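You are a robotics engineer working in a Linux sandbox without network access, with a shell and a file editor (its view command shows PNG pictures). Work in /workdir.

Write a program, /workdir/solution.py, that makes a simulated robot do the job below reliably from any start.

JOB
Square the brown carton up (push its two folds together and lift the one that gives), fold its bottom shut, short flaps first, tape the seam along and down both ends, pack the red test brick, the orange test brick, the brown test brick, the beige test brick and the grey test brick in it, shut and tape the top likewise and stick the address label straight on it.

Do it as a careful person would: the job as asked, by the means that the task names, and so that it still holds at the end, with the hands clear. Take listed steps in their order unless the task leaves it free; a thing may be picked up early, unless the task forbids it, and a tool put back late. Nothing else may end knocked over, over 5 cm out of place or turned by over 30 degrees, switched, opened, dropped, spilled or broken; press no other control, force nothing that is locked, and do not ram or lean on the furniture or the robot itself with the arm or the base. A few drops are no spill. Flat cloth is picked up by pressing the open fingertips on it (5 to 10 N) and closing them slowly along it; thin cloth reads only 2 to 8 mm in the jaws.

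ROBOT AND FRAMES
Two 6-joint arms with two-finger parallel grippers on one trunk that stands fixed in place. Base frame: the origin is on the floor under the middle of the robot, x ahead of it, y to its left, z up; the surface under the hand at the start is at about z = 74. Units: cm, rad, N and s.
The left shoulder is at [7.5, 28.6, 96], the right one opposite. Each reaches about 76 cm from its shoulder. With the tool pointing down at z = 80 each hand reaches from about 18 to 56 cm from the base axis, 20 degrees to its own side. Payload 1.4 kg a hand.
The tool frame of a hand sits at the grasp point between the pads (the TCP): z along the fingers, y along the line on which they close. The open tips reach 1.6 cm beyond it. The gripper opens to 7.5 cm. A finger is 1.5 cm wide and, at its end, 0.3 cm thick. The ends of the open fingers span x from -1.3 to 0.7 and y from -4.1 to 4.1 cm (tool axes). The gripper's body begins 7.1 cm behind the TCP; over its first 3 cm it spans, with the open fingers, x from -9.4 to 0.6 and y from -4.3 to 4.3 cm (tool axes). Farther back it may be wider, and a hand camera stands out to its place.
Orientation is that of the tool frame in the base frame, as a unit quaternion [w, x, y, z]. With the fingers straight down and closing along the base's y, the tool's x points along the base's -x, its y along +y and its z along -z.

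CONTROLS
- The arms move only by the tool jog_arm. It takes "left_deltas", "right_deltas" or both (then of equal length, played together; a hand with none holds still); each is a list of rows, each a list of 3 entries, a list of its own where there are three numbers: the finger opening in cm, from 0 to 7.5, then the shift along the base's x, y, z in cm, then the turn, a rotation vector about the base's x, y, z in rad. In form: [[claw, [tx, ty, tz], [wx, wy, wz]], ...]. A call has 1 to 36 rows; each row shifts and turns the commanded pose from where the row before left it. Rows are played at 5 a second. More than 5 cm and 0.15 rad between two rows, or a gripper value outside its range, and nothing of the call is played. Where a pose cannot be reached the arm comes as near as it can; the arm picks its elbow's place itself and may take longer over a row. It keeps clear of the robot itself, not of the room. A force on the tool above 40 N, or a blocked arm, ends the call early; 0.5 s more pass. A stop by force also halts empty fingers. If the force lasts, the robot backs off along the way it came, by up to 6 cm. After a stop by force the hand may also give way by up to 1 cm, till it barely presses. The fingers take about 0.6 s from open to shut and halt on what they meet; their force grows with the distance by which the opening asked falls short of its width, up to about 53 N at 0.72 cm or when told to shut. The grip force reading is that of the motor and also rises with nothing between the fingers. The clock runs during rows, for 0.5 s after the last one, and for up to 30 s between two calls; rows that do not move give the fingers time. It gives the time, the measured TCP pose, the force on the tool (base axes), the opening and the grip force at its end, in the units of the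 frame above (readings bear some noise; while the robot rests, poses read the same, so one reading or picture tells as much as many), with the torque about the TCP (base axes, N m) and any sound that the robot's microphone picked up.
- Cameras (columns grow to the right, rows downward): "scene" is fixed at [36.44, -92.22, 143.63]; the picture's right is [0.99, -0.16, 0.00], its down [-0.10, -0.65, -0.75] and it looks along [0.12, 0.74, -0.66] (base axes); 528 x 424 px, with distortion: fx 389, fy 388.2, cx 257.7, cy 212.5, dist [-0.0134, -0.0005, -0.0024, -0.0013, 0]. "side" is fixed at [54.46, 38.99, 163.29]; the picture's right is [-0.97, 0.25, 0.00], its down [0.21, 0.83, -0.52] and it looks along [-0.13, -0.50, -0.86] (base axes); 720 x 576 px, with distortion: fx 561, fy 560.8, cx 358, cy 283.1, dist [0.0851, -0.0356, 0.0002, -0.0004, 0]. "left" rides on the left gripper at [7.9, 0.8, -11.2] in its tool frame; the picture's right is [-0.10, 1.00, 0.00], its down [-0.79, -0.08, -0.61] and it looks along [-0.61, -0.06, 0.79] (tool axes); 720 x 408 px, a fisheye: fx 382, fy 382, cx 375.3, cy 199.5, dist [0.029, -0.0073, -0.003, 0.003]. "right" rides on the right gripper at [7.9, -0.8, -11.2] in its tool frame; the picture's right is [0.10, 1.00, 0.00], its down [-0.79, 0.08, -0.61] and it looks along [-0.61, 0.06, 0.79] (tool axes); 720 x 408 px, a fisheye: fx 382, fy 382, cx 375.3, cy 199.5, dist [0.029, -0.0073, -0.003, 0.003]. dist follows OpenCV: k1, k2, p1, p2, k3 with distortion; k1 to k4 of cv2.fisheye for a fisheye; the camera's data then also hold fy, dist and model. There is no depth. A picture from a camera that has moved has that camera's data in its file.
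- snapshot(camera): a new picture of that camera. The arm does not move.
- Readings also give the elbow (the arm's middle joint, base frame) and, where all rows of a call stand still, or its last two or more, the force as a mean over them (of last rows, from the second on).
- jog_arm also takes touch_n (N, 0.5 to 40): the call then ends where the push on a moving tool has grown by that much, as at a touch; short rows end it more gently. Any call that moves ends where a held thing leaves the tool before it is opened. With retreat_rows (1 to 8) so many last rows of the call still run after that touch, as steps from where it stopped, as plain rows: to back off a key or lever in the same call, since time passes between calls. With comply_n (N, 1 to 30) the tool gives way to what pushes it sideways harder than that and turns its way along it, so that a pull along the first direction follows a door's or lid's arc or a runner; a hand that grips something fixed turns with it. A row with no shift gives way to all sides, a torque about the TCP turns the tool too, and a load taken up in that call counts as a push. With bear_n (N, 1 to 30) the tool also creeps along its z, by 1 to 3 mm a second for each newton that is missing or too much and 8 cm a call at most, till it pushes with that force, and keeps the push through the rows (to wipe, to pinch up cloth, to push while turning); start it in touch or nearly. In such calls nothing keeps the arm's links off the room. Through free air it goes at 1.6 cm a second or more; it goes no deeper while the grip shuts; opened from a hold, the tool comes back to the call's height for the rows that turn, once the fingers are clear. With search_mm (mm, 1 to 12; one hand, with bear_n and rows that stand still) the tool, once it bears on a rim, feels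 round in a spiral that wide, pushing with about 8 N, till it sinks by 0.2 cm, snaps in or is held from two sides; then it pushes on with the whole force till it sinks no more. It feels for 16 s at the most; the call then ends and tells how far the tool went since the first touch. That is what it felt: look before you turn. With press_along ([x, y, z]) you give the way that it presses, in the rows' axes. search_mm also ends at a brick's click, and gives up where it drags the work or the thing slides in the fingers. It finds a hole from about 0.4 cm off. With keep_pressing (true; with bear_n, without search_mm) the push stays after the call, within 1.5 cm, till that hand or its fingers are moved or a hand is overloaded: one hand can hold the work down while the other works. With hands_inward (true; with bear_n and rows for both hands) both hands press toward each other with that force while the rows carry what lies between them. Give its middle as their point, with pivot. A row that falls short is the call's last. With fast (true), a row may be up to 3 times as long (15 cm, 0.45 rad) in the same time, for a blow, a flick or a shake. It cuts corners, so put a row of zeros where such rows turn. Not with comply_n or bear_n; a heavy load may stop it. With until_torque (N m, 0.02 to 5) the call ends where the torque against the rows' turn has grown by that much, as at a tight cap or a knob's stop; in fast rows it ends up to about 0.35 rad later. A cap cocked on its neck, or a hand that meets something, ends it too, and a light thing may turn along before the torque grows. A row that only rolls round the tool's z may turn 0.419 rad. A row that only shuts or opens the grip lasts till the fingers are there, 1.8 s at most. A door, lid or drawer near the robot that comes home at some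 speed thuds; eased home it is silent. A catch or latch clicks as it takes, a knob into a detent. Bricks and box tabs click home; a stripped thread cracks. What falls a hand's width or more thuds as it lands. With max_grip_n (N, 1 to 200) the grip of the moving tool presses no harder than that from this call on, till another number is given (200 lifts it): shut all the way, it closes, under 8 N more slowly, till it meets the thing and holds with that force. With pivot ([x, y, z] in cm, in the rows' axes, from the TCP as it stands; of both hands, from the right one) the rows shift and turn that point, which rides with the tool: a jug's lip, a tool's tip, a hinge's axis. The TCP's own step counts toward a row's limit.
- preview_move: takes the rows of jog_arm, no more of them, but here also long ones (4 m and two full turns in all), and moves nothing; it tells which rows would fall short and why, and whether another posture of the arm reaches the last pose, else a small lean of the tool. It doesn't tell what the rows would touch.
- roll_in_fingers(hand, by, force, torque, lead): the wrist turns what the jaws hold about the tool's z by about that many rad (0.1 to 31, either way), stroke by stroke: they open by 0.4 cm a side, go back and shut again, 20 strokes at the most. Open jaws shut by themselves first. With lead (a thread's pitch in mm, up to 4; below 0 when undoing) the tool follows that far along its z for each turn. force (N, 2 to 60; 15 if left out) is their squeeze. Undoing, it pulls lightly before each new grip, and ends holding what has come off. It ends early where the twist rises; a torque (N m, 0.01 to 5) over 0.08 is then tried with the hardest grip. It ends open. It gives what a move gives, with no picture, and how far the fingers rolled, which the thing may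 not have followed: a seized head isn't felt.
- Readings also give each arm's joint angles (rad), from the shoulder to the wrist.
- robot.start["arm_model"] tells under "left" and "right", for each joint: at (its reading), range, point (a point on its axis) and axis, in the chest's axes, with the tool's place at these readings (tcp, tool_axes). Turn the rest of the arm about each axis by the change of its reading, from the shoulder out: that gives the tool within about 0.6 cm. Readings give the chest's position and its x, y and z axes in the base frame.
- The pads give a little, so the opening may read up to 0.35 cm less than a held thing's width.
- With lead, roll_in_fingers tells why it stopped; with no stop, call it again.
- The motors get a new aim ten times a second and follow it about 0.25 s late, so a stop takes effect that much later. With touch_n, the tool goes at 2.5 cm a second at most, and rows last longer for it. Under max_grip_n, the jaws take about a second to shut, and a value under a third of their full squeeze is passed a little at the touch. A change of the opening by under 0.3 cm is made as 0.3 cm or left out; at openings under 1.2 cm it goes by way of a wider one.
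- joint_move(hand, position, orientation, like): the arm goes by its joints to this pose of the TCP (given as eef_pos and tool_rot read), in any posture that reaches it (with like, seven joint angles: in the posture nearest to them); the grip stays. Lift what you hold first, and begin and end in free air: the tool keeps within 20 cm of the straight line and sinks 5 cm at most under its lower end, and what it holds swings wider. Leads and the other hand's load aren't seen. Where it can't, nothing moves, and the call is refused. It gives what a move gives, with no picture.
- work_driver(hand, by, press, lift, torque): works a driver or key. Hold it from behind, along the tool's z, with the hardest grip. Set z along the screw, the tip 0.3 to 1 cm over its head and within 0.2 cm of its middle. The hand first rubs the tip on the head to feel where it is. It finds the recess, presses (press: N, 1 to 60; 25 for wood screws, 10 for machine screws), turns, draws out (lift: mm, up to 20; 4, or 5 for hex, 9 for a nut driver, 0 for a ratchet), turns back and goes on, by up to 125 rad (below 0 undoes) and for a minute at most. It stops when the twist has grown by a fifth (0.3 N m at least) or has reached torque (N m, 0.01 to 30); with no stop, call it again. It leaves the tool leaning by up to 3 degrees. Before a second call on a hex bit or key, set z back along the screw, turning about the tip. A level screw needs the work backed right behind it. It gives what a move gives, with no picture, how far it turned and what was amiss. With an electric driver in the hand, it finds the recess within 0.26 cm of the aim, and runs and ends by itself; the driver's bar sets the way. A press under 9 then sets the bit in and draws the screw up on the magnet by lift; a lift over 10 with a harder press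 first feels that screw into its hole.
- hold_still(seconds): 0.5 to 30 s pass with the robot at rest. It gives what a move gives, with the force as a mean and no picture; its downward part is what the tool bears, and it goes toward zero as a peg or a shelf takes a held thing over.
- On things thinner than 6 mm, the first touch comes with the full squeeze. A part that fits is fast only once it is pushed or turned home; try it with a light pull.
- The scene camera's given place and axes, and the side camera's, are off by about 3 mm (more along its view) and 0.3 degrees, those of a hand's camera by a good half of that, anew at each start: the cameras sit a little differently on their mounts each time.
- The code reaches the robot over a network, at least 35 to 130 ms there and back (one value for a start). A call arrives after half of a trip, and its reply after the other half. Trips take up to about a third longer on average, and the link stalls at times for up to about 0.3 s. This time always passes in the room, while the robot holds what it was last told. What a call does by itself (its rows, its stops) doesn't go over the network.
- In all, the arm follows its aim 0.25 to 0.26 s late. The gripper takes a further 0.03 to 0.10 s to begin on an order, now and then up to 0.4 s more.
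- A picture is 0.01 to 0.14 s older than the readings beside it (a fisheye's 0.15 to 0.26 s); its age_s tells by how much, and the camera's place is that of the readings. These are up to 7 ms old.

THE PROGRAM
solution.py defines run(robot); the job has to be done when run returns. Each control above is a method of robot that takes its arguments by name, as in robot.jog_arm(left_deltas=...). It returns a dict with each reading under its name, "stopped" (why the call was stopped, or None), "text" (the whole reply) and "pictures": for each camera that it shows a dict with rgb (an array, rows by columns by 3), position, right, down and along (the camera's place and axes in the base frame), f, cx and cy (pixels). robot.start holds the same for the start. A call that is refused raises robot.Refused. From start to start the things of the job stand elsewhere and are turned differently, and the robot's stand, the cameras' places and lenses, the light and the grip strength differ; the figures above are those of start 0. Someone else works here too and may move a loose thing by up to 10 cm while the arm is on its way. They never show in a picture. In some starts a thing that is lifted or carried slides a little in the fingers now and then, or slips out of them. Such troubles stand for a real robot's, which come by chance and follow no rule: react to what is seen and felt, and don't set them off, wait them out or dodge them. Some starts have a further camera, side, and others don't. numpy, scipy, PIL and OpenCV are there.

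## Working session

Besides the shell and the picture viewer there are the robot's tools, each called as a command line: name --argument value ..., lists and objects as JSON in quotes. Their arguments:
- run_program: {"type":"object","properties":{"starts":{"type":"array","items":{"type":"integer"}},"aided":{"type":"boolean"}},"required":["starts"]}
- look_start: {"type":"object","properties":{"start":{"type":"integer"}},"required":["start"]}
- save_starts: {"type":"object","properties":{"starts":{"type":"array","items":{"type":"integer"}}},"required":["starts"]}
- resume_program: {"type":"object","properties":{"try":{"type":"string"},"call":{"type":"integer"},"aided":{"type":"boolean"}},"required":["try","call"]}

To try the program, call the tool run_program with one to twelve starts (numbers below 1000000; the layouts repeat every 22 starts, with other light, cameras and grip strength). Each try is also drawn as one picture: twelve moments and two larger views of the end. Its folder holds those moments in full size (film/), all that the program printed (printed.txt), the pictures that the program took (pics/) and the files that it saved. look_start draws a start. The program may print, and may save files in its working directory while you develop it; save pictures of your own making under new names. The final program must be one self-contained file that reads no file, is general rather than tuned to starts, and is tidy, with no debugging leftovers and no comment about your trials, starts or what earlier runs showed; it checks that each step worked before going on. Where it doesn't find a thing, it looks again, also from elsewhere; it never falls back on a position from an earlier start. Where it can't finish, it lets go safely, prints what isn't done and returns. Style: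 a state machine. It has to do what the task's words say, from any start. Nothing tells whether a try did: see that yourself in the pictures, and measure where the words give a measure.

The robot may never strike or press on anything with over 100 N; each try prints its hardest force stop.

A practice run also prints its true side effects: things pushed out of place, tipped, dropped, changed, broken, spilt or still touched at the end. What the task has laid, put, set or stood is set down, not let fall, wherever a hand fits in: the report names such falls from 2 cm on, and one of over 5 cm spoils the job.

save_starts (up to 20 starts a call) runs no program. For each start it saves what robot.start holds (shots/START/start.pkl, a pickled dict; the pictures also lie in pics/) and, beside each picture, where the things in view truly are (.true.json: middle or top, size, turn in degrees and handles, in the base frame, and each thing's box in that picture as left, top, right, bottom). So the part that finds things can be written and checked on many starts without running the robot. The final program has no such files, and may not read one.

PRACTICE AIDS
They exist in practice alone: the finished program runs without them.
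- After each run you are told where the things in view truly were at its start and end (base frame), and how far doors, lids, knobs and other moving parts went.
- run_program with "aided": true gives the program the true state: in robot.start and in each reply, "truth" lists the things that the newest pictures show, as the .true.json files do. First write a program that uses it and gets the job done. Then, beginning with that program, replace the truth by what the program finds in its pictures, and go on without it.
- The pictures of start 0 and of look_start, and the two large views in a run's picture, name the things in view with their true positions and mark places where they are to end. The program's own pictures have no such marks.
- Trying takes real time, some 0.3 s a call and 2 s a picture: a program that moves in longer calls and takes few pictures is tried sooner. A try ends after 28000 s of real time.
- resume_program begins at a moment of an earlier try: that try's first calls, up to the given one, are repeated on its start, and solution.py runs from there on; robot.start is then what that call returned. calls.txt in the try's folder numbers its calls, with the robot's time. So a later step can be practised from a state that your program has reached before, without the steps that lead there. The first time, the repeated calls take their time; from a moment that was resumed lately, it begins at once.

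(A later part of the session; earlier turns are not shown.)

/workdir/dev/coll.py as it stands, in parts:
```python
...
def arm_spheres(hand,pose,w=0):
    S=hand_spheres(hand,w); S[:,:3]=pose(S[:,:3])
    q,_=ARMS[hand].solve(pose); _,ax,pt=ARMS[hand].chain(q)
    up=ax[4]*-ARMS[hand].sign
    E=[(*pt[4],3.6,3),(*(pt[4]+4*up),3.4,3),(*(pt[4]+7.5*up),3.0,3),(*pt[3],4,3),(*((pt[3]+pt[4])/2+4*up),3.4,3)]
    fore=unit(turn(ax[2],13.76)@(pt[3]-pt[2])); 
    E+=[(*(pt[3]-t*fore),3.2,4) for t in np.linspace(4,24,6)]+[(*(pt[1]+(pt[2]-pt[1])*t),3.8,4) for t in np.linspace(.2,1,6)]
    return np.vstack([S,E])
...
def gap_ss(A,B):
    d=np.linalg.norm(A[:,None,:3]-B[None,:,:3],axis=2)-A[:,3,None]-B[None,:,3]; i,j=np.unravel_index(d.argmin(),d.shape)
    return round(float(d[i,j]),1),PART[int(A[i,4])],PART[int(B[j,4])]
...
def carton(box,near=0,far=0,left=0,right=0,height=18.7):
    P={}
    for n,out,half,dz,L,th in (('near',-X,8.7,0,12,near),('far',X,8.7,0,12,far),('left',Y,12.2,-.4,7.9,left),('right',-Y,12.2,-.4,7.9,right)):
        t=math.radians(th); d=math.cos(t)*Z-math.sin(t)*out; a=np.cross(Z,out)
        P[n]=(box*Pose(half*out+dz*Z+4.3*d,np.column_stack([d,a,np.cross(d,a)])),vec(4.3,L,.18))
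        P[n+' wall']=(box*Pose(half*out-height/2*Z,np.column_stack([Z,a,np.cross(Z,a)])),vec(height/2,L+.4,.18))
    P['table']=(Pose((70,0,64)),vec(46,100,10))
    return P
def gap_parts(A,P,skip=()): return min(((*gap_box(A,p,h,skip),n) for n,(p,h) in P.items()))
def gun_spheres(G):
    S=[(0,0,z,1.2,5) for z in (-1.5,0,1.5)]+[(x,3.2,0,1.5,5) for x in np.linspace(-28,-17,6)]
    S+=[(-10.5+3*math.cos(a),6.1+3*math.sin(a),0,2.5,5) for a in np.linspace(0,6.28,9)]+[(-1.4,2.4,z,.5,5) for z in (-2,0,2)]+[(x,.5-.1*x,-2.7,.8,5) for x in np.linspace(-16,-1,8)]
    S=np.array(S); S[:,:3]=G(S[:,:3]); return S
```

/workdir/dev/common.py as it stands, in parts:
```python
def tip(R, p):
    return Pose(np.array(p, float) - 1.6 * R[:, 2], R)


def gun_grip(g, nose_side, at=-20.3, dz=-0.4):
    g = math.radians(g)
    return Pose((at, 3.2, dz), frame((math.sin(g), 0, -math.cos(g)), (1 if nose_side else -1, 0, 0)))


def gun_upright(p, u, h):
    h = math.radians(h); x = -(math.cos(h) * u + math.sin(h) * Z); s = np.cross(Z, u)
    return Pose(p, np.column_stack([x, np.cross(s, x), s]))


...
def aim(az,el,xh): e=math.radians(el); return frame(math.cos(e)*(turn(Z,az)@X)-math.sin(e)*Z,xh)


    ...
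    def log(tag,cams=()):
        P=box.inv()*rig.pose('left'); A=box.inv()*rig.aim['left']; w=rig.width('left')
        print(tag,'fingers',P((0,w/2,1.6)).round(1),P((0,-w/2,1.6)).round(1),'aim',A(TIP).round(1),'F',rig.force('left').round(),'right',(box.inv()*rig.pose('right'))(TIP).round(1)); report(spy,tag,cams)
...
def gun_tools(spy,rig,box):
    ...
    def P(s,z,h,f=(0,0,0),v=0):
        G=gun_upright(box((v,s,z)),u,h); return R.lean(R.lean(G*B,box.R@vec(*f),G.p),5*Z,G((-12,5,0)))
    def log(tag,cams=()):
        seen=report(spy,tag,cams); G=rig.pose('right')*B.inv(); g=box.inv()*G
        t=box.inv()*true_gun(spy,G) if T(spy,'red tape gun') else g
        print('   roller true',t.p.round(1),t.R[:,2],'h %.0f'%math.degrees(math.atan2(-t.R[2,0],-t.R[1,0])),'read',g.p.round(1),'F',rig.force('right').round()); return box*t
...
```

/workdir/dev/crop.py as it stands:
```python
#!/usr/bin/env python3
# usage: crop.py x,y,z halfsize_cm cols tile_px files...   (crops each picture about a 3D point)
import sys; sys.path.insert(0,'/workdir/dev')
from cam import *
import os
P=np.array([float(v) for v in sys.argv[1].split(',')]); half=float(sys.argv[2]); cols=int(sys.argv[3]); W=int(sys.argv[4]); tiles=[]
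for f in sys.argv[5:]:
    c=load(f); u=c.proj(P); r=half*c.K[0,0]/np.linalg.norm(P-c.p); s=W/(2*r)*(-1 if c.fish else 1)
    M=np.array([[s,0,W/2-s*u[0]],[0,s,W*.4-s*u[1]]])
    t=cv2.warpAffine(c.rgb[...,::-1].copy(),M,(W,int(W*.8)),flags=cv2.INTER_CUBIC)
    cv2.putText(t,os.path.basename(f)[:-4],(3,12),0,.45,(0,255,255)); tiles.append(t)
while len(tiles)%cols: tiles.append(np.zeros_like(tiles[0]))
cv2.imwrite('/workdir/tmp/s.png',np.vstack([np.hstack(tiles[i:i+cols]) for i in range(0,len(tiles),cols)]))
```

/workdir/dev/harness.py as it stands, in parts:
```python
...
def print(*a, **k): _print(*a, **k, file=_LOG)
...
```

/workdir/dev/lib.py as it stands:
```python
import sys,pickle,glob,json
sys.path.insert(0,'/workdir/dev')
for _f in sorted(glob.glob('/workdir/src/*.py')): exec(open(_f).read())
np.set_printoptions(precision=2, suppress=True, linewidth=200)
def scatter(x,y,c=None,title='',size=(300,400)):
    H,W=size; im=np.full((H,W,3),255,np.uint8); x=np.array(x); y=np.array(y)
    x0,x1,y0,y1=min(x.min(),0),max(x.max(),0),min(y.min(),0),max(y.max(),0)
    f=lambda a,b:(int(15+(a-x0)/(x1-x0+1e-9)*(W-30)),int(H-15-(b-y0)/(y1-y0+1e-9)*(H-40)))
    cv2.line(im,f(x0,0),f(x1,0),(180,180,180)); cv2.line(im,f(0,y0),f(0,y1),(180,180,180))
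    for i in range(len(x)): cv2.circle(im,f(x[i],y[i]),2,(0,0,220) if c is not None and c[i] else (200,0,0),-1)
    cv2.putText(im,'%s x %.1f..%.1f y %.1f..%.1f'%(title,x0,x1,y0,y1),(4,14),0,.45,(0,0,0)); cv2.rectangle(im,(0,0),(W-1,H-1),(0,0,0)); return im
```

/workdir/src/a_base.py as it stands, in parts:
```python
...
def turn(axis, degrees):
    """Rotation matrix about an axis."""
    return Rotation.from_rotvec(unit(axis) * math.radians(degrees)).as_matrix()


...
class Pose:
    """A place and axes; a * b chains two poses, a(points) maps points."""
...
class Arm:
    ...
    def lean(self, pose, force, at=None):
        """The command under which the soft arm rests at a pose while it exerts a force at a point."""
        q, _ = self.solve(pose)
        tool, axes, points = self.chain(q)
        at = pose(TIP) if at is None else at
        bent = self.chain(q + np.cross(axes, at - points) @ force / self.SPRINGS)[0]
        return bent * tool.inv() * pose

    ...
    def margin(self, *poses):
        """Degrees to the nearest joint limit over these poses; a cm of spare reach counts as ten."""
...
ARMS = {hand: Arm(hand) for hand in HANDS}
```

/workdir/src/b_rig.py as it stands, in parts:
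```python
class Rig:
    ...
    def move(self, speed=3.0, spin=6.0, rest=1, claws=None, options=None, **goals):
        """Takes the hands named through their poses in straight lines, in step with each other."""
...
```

View /workdir/tmp/s.png

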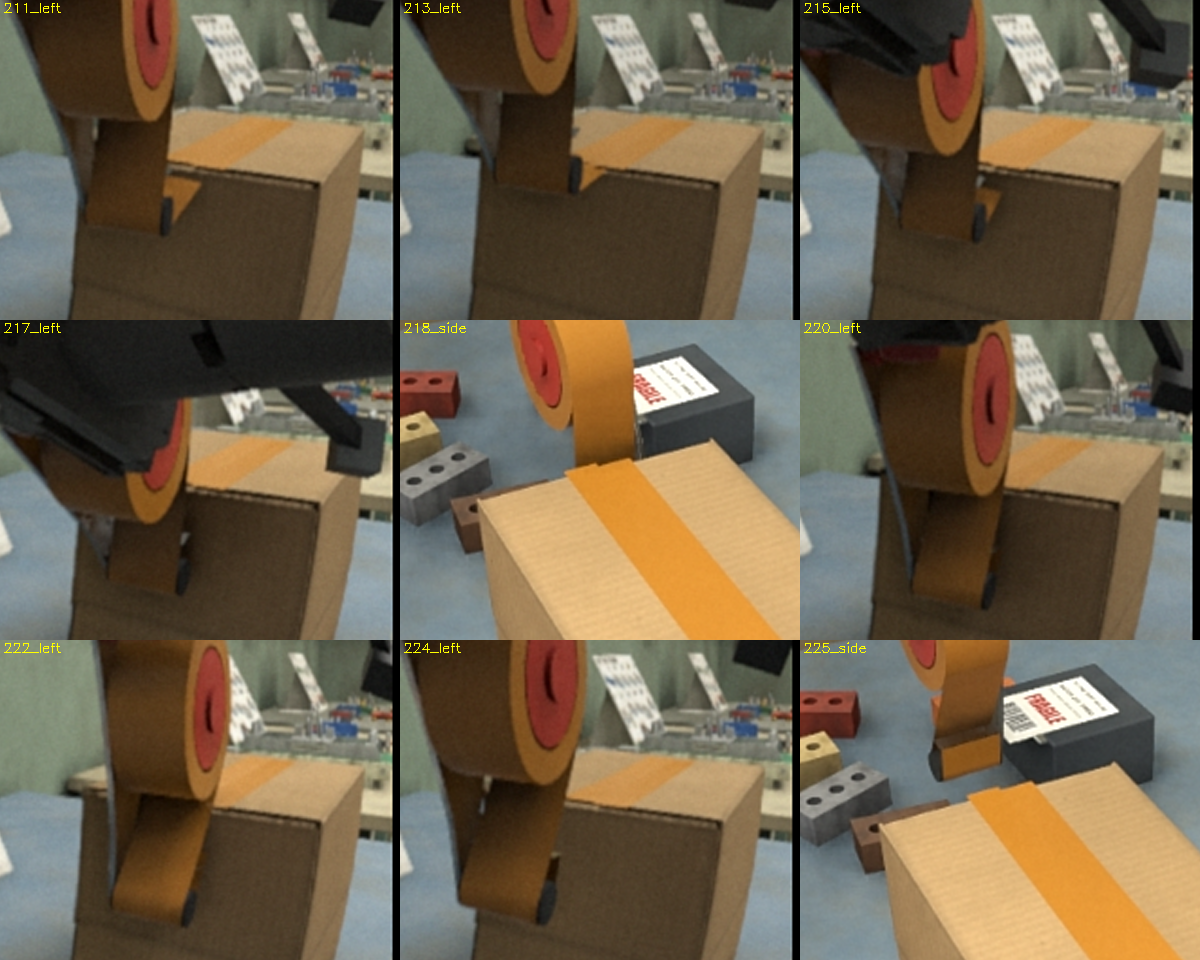

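```bash
cd /workdir; dev/x 38 179 <<'E'
def experiment(spy, rig):
    spy.verbose=False
    box=Pose((41.7,-24.8,92.7),turn(Z,-2)); P,log=gun_tools(spy,rig,box)
    rig.move(right=[P(20,8,65),P(-20,8,90)])
    rig.move(left=Pose((40,-2,101),aim(-80,25,-Z))); log('look',['left','scene'])
    rig.move(left=[box*tip(aim(-90,38,-Z),(0,8,5)),ARMS['left'].lean(box*tip(aim(-90,38,-Z),(0,8,.6)),-10*Z)],claws={'left':6},speed=2)
    rig.move(right=P(-17,-6,105)); log('near',['scene'])
    rig.move(right=P(-13.6,-6,105,(0,5,0)),speed=.6,rest=3); log('touch',['scene'])
    rig.move(right=P(-13.6,0,105,(0,5,1)),speed=.5,rest=3); log('up',['scene'])
    rig.move(right=P(-16,6,105),speed=.7,rest=3); log('off',['scene'])
E
```

```text
built e35
```

resume_program --try "038_start4" --call 179 --aided true

```text
start 4: the program ran to its end; ended at 525 s after 13 calls; force stops 0; side effects: carton back bottom is still touched; carton front bottom is still touched; carton gun is still touched; picture: runs/039_start4/film.png
truly, at the start (base frame, cm): brown carton middle [47.0, -11.5, 74.2], turned -90.0 degrees; test brick middle [41.1, 32.6, 75.6], turned -29.0 degrees; brown carton inside top [42.5, -11.5, 82.8], turned -90.0 degrees; test brick middle [56.7, 25.4, 75.6], turned 179.0 degrees; test brick middle [41.7, 8.1, 75.6], turned 173.0 degrees; test brick middle [36.0, 24.0, 75.6], turned 2.0 degrees; test brick middle [38.1, 16.0, 75.6], turned 20.0 degrees; address label middle [58.5, 13.0, 81.5], turned -90.0 degrees; brown carton left bottom flap middle [38.0, -8.0, 74.9], turned to 0.0 degrees (shut 90.0, open 0.0); brown carton front bottom flap middle [37.6, -11.5, 74.2], turned to 0.0 degrees (shut 90.0, open 0.0); brown carton left wall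 middle [47.0, -8.0, 74.9], turned to 2.0 degrees (shut 90.0, open 0.0); brown carton back bottom flap middle [37.6, -28.5, 75.2], turned to 0.0 degrees (shut 90.0, open 0.0); brown carton right bottom flap middle [38.0, -32.0, 74.5], turned to -0.0 degrees (shut 90.0, open 0.0); brown carton left top flap middle [56.0, -8.0, 74.9], turned to 0.0 degrees (shut 90.0, open 0.0); brown carton back wall middle [47.0, -28.5, 75.2], turned to 178.0 degrees (shut 90.0, open 0.0); label feeder middle [61.1, 13.0, 77.7], turned -90.0 degrees
truly, at the end (base frame, cm): brown carton middle [33.1, -24.3, 87.6], turned -92.0 degrees; test brick middle [41.1, 32.6, 75.6], turned -29.0 degrees; brown carton inside top [41.7, -24.6, 92.1], turned -92.0 degrees; test brick middle [56.7, 25.4, 75.6], turned 179.0 degrees; test brick middle [41.7, 8.1, 75.6], turned 173.0 degrees; test brick middle [36.0, 24.0, 75.6], turned 2.0 degrees; test brick middle [38.1, 16.0, 75.6], turned 20.0 degrees; address label middle [58.5, 13.0, 81.5], turned -90.0 degrees; brown carton left bottom flap middle [41.9, -16.9, 92.3], turned to 90.0 degrees (shut 90.0, open 0.0); brown carton left wall middle [42.1, -12.6, 87.6], turned to 88.4 degrees (shut 90.0, open 0.0); red tape gun middle [40.8, -49.1, 111.3], turned 79.0 degrees; brown carton back bottom flap middle [46.1, -25.2, 92.7], turned to 90.3 degrees (shut 90.0, open 0.0); brown carton front bottom flap middle [37.4, -24.5, 92.7], turned to 90.3 degrees (shut 90.0, open 0.0); brown carton back wall middle [50.4, -25.3, 87.6], turned to 91.6 degrees (shut 90.0, open 0.0); brown carton left top flap middle [42.1, -12.6, 78.6], turned to -0.0 degrees (shut 90.0, open 0.0); brown carton right bottom flap middle [41.6, -32.7, 92.3], turned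 to 90.1 degrees (shut 90.0, open 0.0)
truly, parts that move: brown carton left bottom flap turns from 90 (shut) to 0 (open) degrees: 0 at the start, 0 to 90.2 on the way, 90 at the end; brown carton front bottom flap turns from 90 (shut) to 0 (open) degrees: 0 at the start, 0 to 90.3 on the way, 90.3 at the end; brown carton left wall turns from 90 (shut) to 0 (open) degrees: 2 at the start, 2 to 88.4 on the way, 88.4 at the end; brown carton back bottom flap turns from 90 (shut) to 0 (open) degrees: 0 at the start, 0 to 90.3 on the way, 90.3 at the end; brown carton right bottom flap turns from 90 (shut) to 0 (open) degrees: -0 at the start, -0 to 90.1 on the way, 90.1 at the end; brown carton left top flap turns from 90 (shut) to 0 (open) degrees: 0 at the start, 0 to 0 on the way, -0 at the end; brown carton back wall turns from 90 (shut) to 0 (open) degrees: 178 at the start, 91.6 to 178 on the way, 91.6 at the end; brown carton right wall turns from 90 (shut) to 0 (open) degrees: 88.4 at the start, 88.4 to 88.4 on the way, 88.4 at the end
```

```bash
cd /workdir; dev/o 260; d=$(dev/l); tail -1 $d/calls.txt; python3 dev/crop.py 42,-13,91 9 1 400 $(ls $d/pics/*left.png | tail -1); cp tmp/s.png tmp/s2.png; python3 dev/crop.py 42,-37,91 12 2 400 $(ls $d/pics/*scene.png | tail -4); python3 -c "
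import cv2,numpy as np
a=cv2.imread('tmp/s2.png');b=cv2.imread('tmp/s.png');cv2.imwrite('tmp/s.png',np.hstack([np.vstack([a,a*0]),b]))"
```

```text
   TRUE look kbf 90; kw 92; fbf 90; lbf 90; ltf -0; lw 88; rbf 90; carton [33.0, -24.5, 87.6] yaw -92.0 tilt 90; pe gun [40.6, -49.4, 114.9] yaw 5.0 tilt 92
   roller true [  0.4 -19.7   8.3] [-1.    0.03 -0.03] h 90 read [ -0.1 -19.9   8.2] F [-2.  3. -8.]
   TRUE near kbf 90; kw 92; fbf 90; lbf 90; ltf -0; lw 88; rbf 90; carton [33.0, -24.5, 87.6] yaw -92.0 tilt 90; pe gun [41.2, -50.0, 99.7] yaw 78.0 tilt 93
   roller true [  0.8 -16.8  -5.2] [-1.   -0.02 -0.05] h 105 read [  0.3 -17.   -5.4] F [ 0.  0. -2.]
   TRUE touch kbf 90; kw 92; fbf 90; lbf 90; ltf -0; lw 88; rbf 90; carton [33.2, -24.4, 87.7] yaw -91.0 tilt 90; pe gun [41.0, -46.7, 100.1] yaw 76.0 tilt 93
   roller true [  0.5 -13.6  -4.9] [-1.   -0.03 -0.05] h 105 read [  0.1 -13.2  -5. ] F [ 2. -8. -2.]
   TRUE up kbf 90; kw 92; fbf 90; lbf 90; ltf -0; lw 88; rbf 90; carton [33.3, -23.7, 88.2] yaw -91.0 tilt 90; pe gun [40.9, -46.1, 105.9] yaw 78.0 tilt 93
   roller true [ -0.3 -12.9   1. ] [-0.99 -0.1  -0.05] h 105 read [  0.  -12.2   0.9] F [-1. -5. -8.]
   TRUE off kbf 90; kw 92; fbf 90; lbf 90; ltf -0; lw 88; rbf 90; carton [33.1, -24.3, 87.6] yaw -92.0 tilt 90; pe gun [40.8, -49.1, 111.3] yaw 79.0 tilt 92
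   roller true [  0.6 -15.9   6.4] [-1.    0.02 -0.04] h 105 read [  0.1 -15.9   6.2] F [ -3.   4. -10.]
192 525.2 s snapshot
```

View /workdir/tmp/s.png

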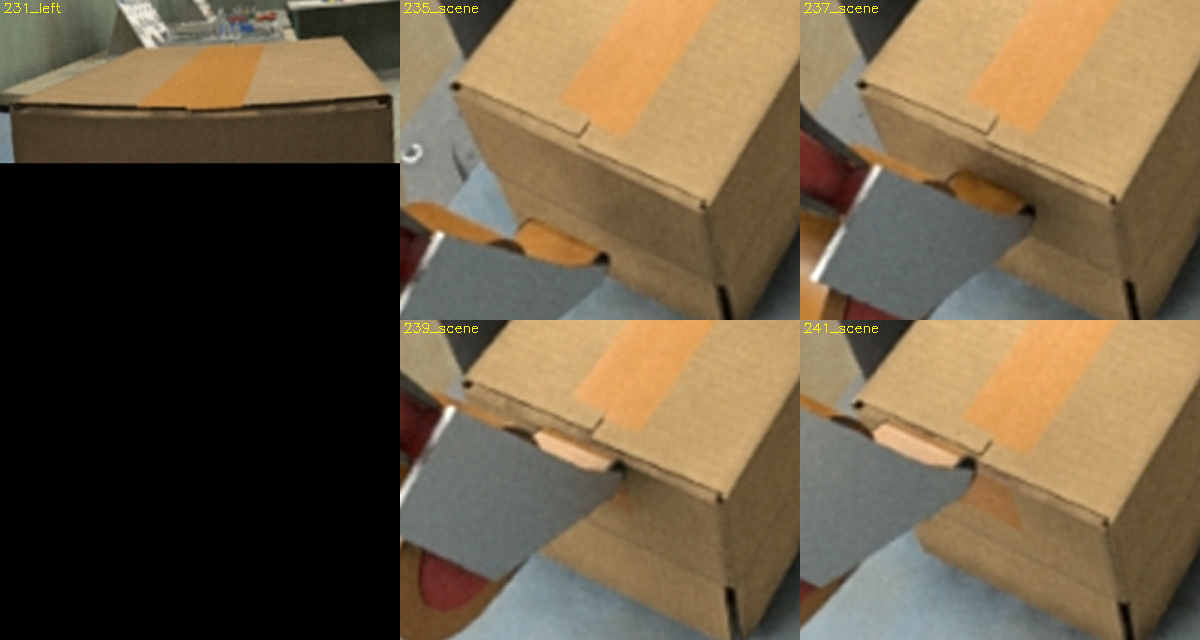

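```bash
cd /workdir
cat dev/layouts.py; cat > tmp/c2.py <<'E'
exec(open('dev/lib.py').read()); exec(open('dev/common.py').read()); exec(open('dev/coll.py').read())
R,L=ARMS['right'],ARMS['left']
for top in (92.7,84.5):
 for psi,W in ((90,(43,-26)),(105,(44,-28)),(120,(45,-29)),(135,(46,-30))):
  box=Pose((*W,top),turn(Z,psi-90)); u=box.R[:,1]; B=gun_grip(15,True,at=-19.3)
  Gs=[gun_upright(box((0,s,z)),u,h) for s,z,h in ((12,1.5,50),(13.6,-1,42),(13.6,-6,40),(14,-6,55),(14.5,-6,70))]
  SR=[np.vstack([arm_spheres('right',G*B,2.2),gun_spheres(G)]) for G in Gs]
  mr=R.margin(*[G*B for G in Gs]); ms=R.margin(*[gun_upright(box((0,-13.6,z)),u,105)*B for z in (-6,0)])
  best=[]
  for v in (3,6):
   for s in (-6,-2,2,6):
    for az in range(-150,-70,10):
     for el in (15,25,35):
      for roll in (0,):
        P=box*tip(turn(aim(az,el,-Z)[:,2],roll)@aim(az,el,-Z),(v,s,.6)); m=L.margin(P)
        if m<8: continue
        S=arm_spheres('left',P,4); g=min(gap_ss(S,r) for r in SR); gc=gap_parts(S,carton(box,90,90,90,90,top-74),skip=(0,))
        best.append((min(g[0],gc[0]+2),g,gc,v,s,az,el,round(m)))
  best.sort(reverse=True); print(top,psi,round(mr),round(ms)); [print('   ',b[1:]) for b in best[:3]]
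E
python3 tmp/c2.py
```

```text
exec(open('/workdir/dev/lib.py').read())
from cam import *
def things(s):
    out={}; br={}
    for f in glob.glob(f'/workdir/shots/{s}/pics/*.true.json'):
        for t in json.load(open(f))['things']:
            if t['name']=='test brick': br[tuple(t['centre'])]=t
            else: out[t['name']]=t
    out['bricks']=list(br.values()); return out
def rect(c,yaw,l,w):
    R=turn(Z,yaw)[:2,:2]; return np.array(c[:2])+np.array([[l,w],[l,-w],[-l,-w],[-l,w]])/2@R.T
def flat(s):
    """centre of the flat carton's footprint, u"""
    t=things(s)
    if 'brown carton' in t: c=t['brown carton']; u=-(turn(Z,c['yaw'])@X); return vec(*c['centre'][:2],74)-8.5*u,u
    k=vec(*t['brown carton back wall']['centre']); l=vec(*t['brown carton left wall']['centre']); u=unit((l-k)*[1,1,0]); return vec(*k[:2],74)+8.5*u,u
92.7 90 20 44
    ((-4.0, 'arm', 'body'), (3.5, 'body', 'far wall'), 6, 6, -100, 15, 20)
    ((-4.2, 'arm', 'wrist'), (3.6, 'body', 'far wall'), 6, 6, -90, 15, 38)
    ((-4.3, 'arm', 'wrist'), (5.6, 'body', 'far'), 3, 6, -90, 35, 11)
92.7 105 30 32
    ((-1.0, 'arm', 'gun'), (3.3, 'body', 'far wall'), 6, 6, -110, 15, 34)
    ((-1.3, 'arm', 'gun'), (2.7, 'body', 'far'), 3, 6, -120, 15, 25)
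    ((-2.3, 'arm', 'gun'), (2.8, 'body', 'far wall'), 3, 6, -110, 15, 36)
92.7 120 26 23
    ((2.5, 'finger', 'gun'), (2.3, 'body', 'far'), 6, 2, -120, 15, 22)
    ((2.2, 'finger', 'gun'), (3.5, 'body', 'far wall'), 6, 6, -130, 15, 30)
    ((1.7, 'finger', 'gun'), (3.3, 'body', 'far wall'), 6, 6, -120, 15, 40)
92.7 135 12 -40
    ((4.2, 'finger', 'gun'), (3.3, 'body', 'far'), 6, 2, -140, 15, 12)
    ((3.8, 'finger', 'gun'), (2.3, 'body', 'far'), 6, -2, -120, 15, 15)
    ((3.4, 'finger', 'gun'), (2.6, 'body', 'far'), 6, 2, -130, 15, 36)
84.5 90 20 36
    ((-3.3, 'arm', 'body'), (2.8, 'body', 'far wall'), 3, 6, -110, 15, 18)
    ((-3.5, 'arm', 'gun'), (3.5, 'body', 'far wall'), 6, 6, -100, 15, 28)
    ((-4.1, 'arm', 'finger'), (3.6, 'body', 'far wall'), 6, 6, -90, 15, 38)
84.5 105 29 32
    ((-0.6, 'arm', 'gun'), (3.3, 'body', 'far wall'), 6, 6, -120, 15, 15)
    ((-1.5, 'arm', 'gun'), (5.6, 'body', 'far'), 6, 6, -100, 35, 21)
    ((-1.8, 'arm', 'gun'), (3.3, 'body', 'far wall'), 6, 6, -110, 15, 34)
84.5 120 16 23
    ((2.5, 'finger', 'gun'), (2.3, 'body', 'far'), 6, 2, -120, 15, 31)
    ((2.3, 'finger', 'gun'), (3.9, 'body', 'far'), 6, 2, -120, 25, 9)
    ((2.2, 'finger', 'gun'), (3.5, 'body', 'far wall'), 6, 6, -130, 15, 30)
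84.5 135 -4 -3
    ((4.2, 'finger', 'gun'), (3.3, 'body', 'far'), 6, 2, -140, 15, 20)
    ((3.8, 'finger', 'gun'), (2.3, 'body', 'far'), 6, -2, -120, 15, 22)
    ((3.4, 'finger', 'gun'), (2.6, 'body', 'far'), 6, 2, -130, 15, 44)
```

```bash
cd /workdir; grep TRUE runs/024_start4/log.txt | cut -c1-120; grep TRUE runs/023_start4/log.txt | cut -c1-120; cat exps/e19.py; cat exps/e17.py
```

```text
   TRUE over kbf 0; kw 92; fbf 0; lbf 92; lw 88; rbf 145; rtf -0; rw 88; carton [33.1, -24.6, 87.6] yaw -93.0 tilt 90
   TRUE after 1 s kbf 0; kw 92; fbf 0; lbf 93; ltf 0; lw 88; rbf 83; rw 88; carton [33.1, -24.6, 87.6] yaw -93.0 tilt 90
   TRUE over kbf 0; kw 92; fbf 0; lbf 94; lw 88; rbf 147; rtf -0; rw 88; carton [33.1, -24.6, 87.6] yaw -93.0 tilt 90
   TRUE after 20 s kbf 0; kw 92; fbf 0; lbf 97; ltf 0; lw 88; rbf 90; rw 88; carton [33.1, -24.6, 87.6] yaw -93.0 tilt 9
   TRUE over kbf 0; kw 92; fbf 0; lbf 97; lw 88; rbf 148; rtf -0; rw 88; carton [33.1, -24.6, 87.6] yaw -93.0 tilt 90
   TRUE after 60 s kbf 0; kw 92; fbf 0; lbf 99; ltf 0; lw 88; rbf 90; rw 88; carton [33.1, -24.6, 87.6] yaw -93.0 tilt 9
   TRUE waiting kbf 0; kw 92; fbf 0; lbf 99; ltf 0; lw 88; rbf 90; rw 88; carton [33.1, -24.6, 87.6] yaw -93.0 tilt 90
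   TRUE waiting kbf 0; kw 92; fbf 0; lbf 99; ltf 0; lw 88; rbf 90; rw 88; carton [33.1, -24.6, 87.6] yaw -93.0 tilt 90
   TRUE ready kbf 0; kw 91; fbf 0; lbf 88; ltf 0; lw 89; rbf 70; rw 89; carton [33.2, -24.8, 87.6] yaw -93.0 tilt 90
   TRUE pinched kbf 7; kw 88; fbf 0; lbf 89; ltf 0; lw 92; rbf 70; rw 92; carton [32.6, -25.0, 87.6] yaw -95.0 tilt 90
   TRUE bend 20 kbf 13; kw 88; fbf 0; lbf 89; ltf 0; lw 92; rbf 70; rw 92; carton [31.4, -25.0, 87.5] yaw -95.0 tilt 90
   TRUE bend 30 kbf 14; kw 88; fbf -0; lbf 89; ltf -0; lw 92; rbf 70; rw 92; carton [30.0, -24.9, 87.2] yaw -95.0 tilt 8
   TRUE bend 45 kbf 15; kw 88; fbf -0; lbf 89; ltf -0; lw 92; rbf 71; rw 92; carton [30.0, -24.9, 87.2] yaw -95.0 tilt 8
   TRUE open kbf 4; kw 88; fbf -0; lbf 90; ltf -0; lw 92; rbf 70; rw 92; carton [31.2, -24.9, 87.6] yaw -97.0 tilt 90
   TRUE left off kbf 3; kw 89; fbf -0; lbf 55; ltf -0; lw 91; rbf 70; rw 91; carton [31.5, -24.9, 87.6] yaw -97.0 tilt 9
def experiment(spy, rig):
    spy.verbose=False
    c=vec(41.7,-25.1,92.7); u=turn(Z,87)@X; v=np.cross(u,Z); R=ARMS['right']
    RL=frame(unit(-u+.3*v)*.88-.47*Z,u-Z)
    hold=ARMS['left'].lean(tip(RL,c+7*u-3.5*v),-4*Z)
    rig.move(left=[tip(RL,c+9*u-3.5*v+7*Z),hold],right=[rig.aim['right'].shifted(12*Z)],speed=1.5)
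    def far(b,f=0): P=pinch(c-5.05*Z,u,90,-5,b); return R.lean(P,-f*Z,c+8.7*v-5*u)
    print([round(R.margin(far(b))) for b in (15,30,60)])
    def attempt():
        P=far(18).shifted(1.5*v); up=P.shifted(5*Z-1*v).turned(turn(u,-12))
        rig.move(right=[up,P],claws={'right':7.5},speed=2); rig.settle(right=P); report(spy,'ready',['side'])
        rig.move(right=far(10,2),speed=.5,claws={'right':0},rest=3); report(spy,'pinched')
        for b in (20,30,45,60):
            rig.move(right=far(b,6),speed=.7,rest=2); seen=report(spy,'bend %d'%b,['side']); print('   F',rig.force('right').round(),rig.last['right_moment'])
            if seen['brown carton back bottom flap']['now']<b-27: break
        return seen['brown carton back bottom flap']['now']
    a=attempt()
    rig.move(right=far(25),speed=1); rig.grip('right',4); report(spy,'open')
    rig.move(right=rig.aim['right'].shifted(-6*rig.aim['right'].R[:,2]).turned(turn(u,-15))); 
    rig.move(left=tip(RL,c+12*u-3.5*v+10*Z)); report(spy,'left off',['side'])
def experiment(spy, rig):
    spy.verbose=False
    c=vec(41.2,-24.7,92.3); u=turn(Z,89)@X; v=np.cross(u,Z)
    def pose(s,th,r=6.3,off=0.):
        t=math.radians(th); d=-s*math.sin(t)*u+math.cos(t)*Z; n=s*math.cos(t)*u+math.sin(t)*Z
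        p=c+s*12.2*u+r*d+(0.5+off)*n
        el=np.interp(th,[0,90,140],[30,42,45] if s>0 else [40,52,68]); e=math.radians(el)
        z=math.cos(e)*unit(-s*u+(0.25 if s>0 else np.interp(th,[0,90],[.8,.3]))*v)-math.sin(e)*Z
        return tip(frame(z,s*u-Z-(0 if s>0 else np.interp(th,[0,90],[.6,0]))*v),p)
    def both(th,**k): return dict(left=pose(1,th,**k),right=pose(-1,th,**k))
    for th in (0,45,90,120,140): b=both(th); print(th,[round(ARMS[h].margin(b[h])) for h in HANDS])
    b=both(0,off=3); rig.move(**{h:[p.shifted(7*Z),p] for h,p in b.items()},claws={'left':0,'right':0},spin=6); rig.settle(**b); report(spy,'ready',['side'])
    def sweep(*ths):
        rig.move(left=[pose(1,min(t,100)) for t in ths],right=[pose(-1,t) for t in ths],speed=1,rest=2)
        print('  F',rig.force('left').round(),rig.force('right').round(),'err',rig.pose('left').p-rig.aim['left'].p,rig.pose('right').p-rig.aim['right'].p)
    sweep(0,15,30); report(spy,'30')
    sweep(45,60); report(spy,'60',['side'])
    sweep(75,90,100); report(spy,'100',['side'])
    sweep(70,50,30,20); report(spy,'released')
    sweep(40,60,80,100,125); report(spy,'125',['side'])
    sweep(100,80,60,40); report(spy,'released')
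    sweep(60,80,100,120,150); report(spy,'150',['side'])
    sweep(120,100,80,60,45); report(spy,'released',['side'])
```

```bash
cd /workdir
grep -n "" runs/038_start4/calls.txt | tail -24 | tr '\n' ';'; dev/x 38 164 <<'E'
def experiment(spy, rig):
    spy.verbose=False
    box=Pose((42.2,-24.2,92.7),turn(Z,-2)); P,log=gun_tools(spy,rig,box)
    rig.move(right=P(10,1.3,45,(0,0,-3),v=-1),speed=.5,rest=2); log('light')
    rig.move(right=[P(12.3,1.2,42,(0,0,-1),v=-1),P(13.2,0,42,v=-1)],speed=.4,rest=2); log('edge',['left'])
    rig.move(right=P(11,-6,42,v=-1),speed=.4,rest=2); log('down',['left'])
    rig.move(right=P(16,-6,42,v=-1),speed=.7,rest=2); log('off',['left'])
    rig.move(right=P(17,3,42,v=-1),speed=.7,rest=2); log('up',['left'])
E
```

```text
156:156 461.4 s snapshot;157:157 464.7 s jog_arm;158:158 464.8 s snapshot;159:159 469.6 s jog_arm;160:160 473.6 s jog_arm;161:161 473.8 s snapshot;162:162 477.4 s jog_arm;163:163 477.6 s snapshot;164:164 479.8 s jog_arm;165:165 479.9 s snapshot;166:166 481.8 s jog_arm;167:167 481.9 s snapshot;168:168 484.6 s jog_arm;169:169 484.7 s snapshot;170:170 487.1 s jog_arm;171:171 487.2 s snapshot;172:172 487.4 s snapshot;173:173 491.1 s jog_arm;174:174 491.2 s snapshot;175:175 494.4 s jog_arm;176:176 494.6 s snapshot;177:177 498.8 s jog_arm;178:178 498.9 s snapshot;179:179 499.1 s snapshot;built e36
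```

```bash
cd /workdir && ls && wc -l src/*.py dev/*.py
```

```text
__pycache__
dev
exps
pics
runs
shots
solution.py
src
start0
tmp
  156 src/a_base.py
   99 src/b_rig.py
   39 dev/cam.py
   41 dev/coll.py
  129 dev/common.py
   13 dev/crop.py
   88 dev/harness.py
   17 dev/ident.py
   40 dev/kin.py
   16 dev/layouts.py
   11 dev/lib.py
   19 dev/sheet.py
  668 total
```

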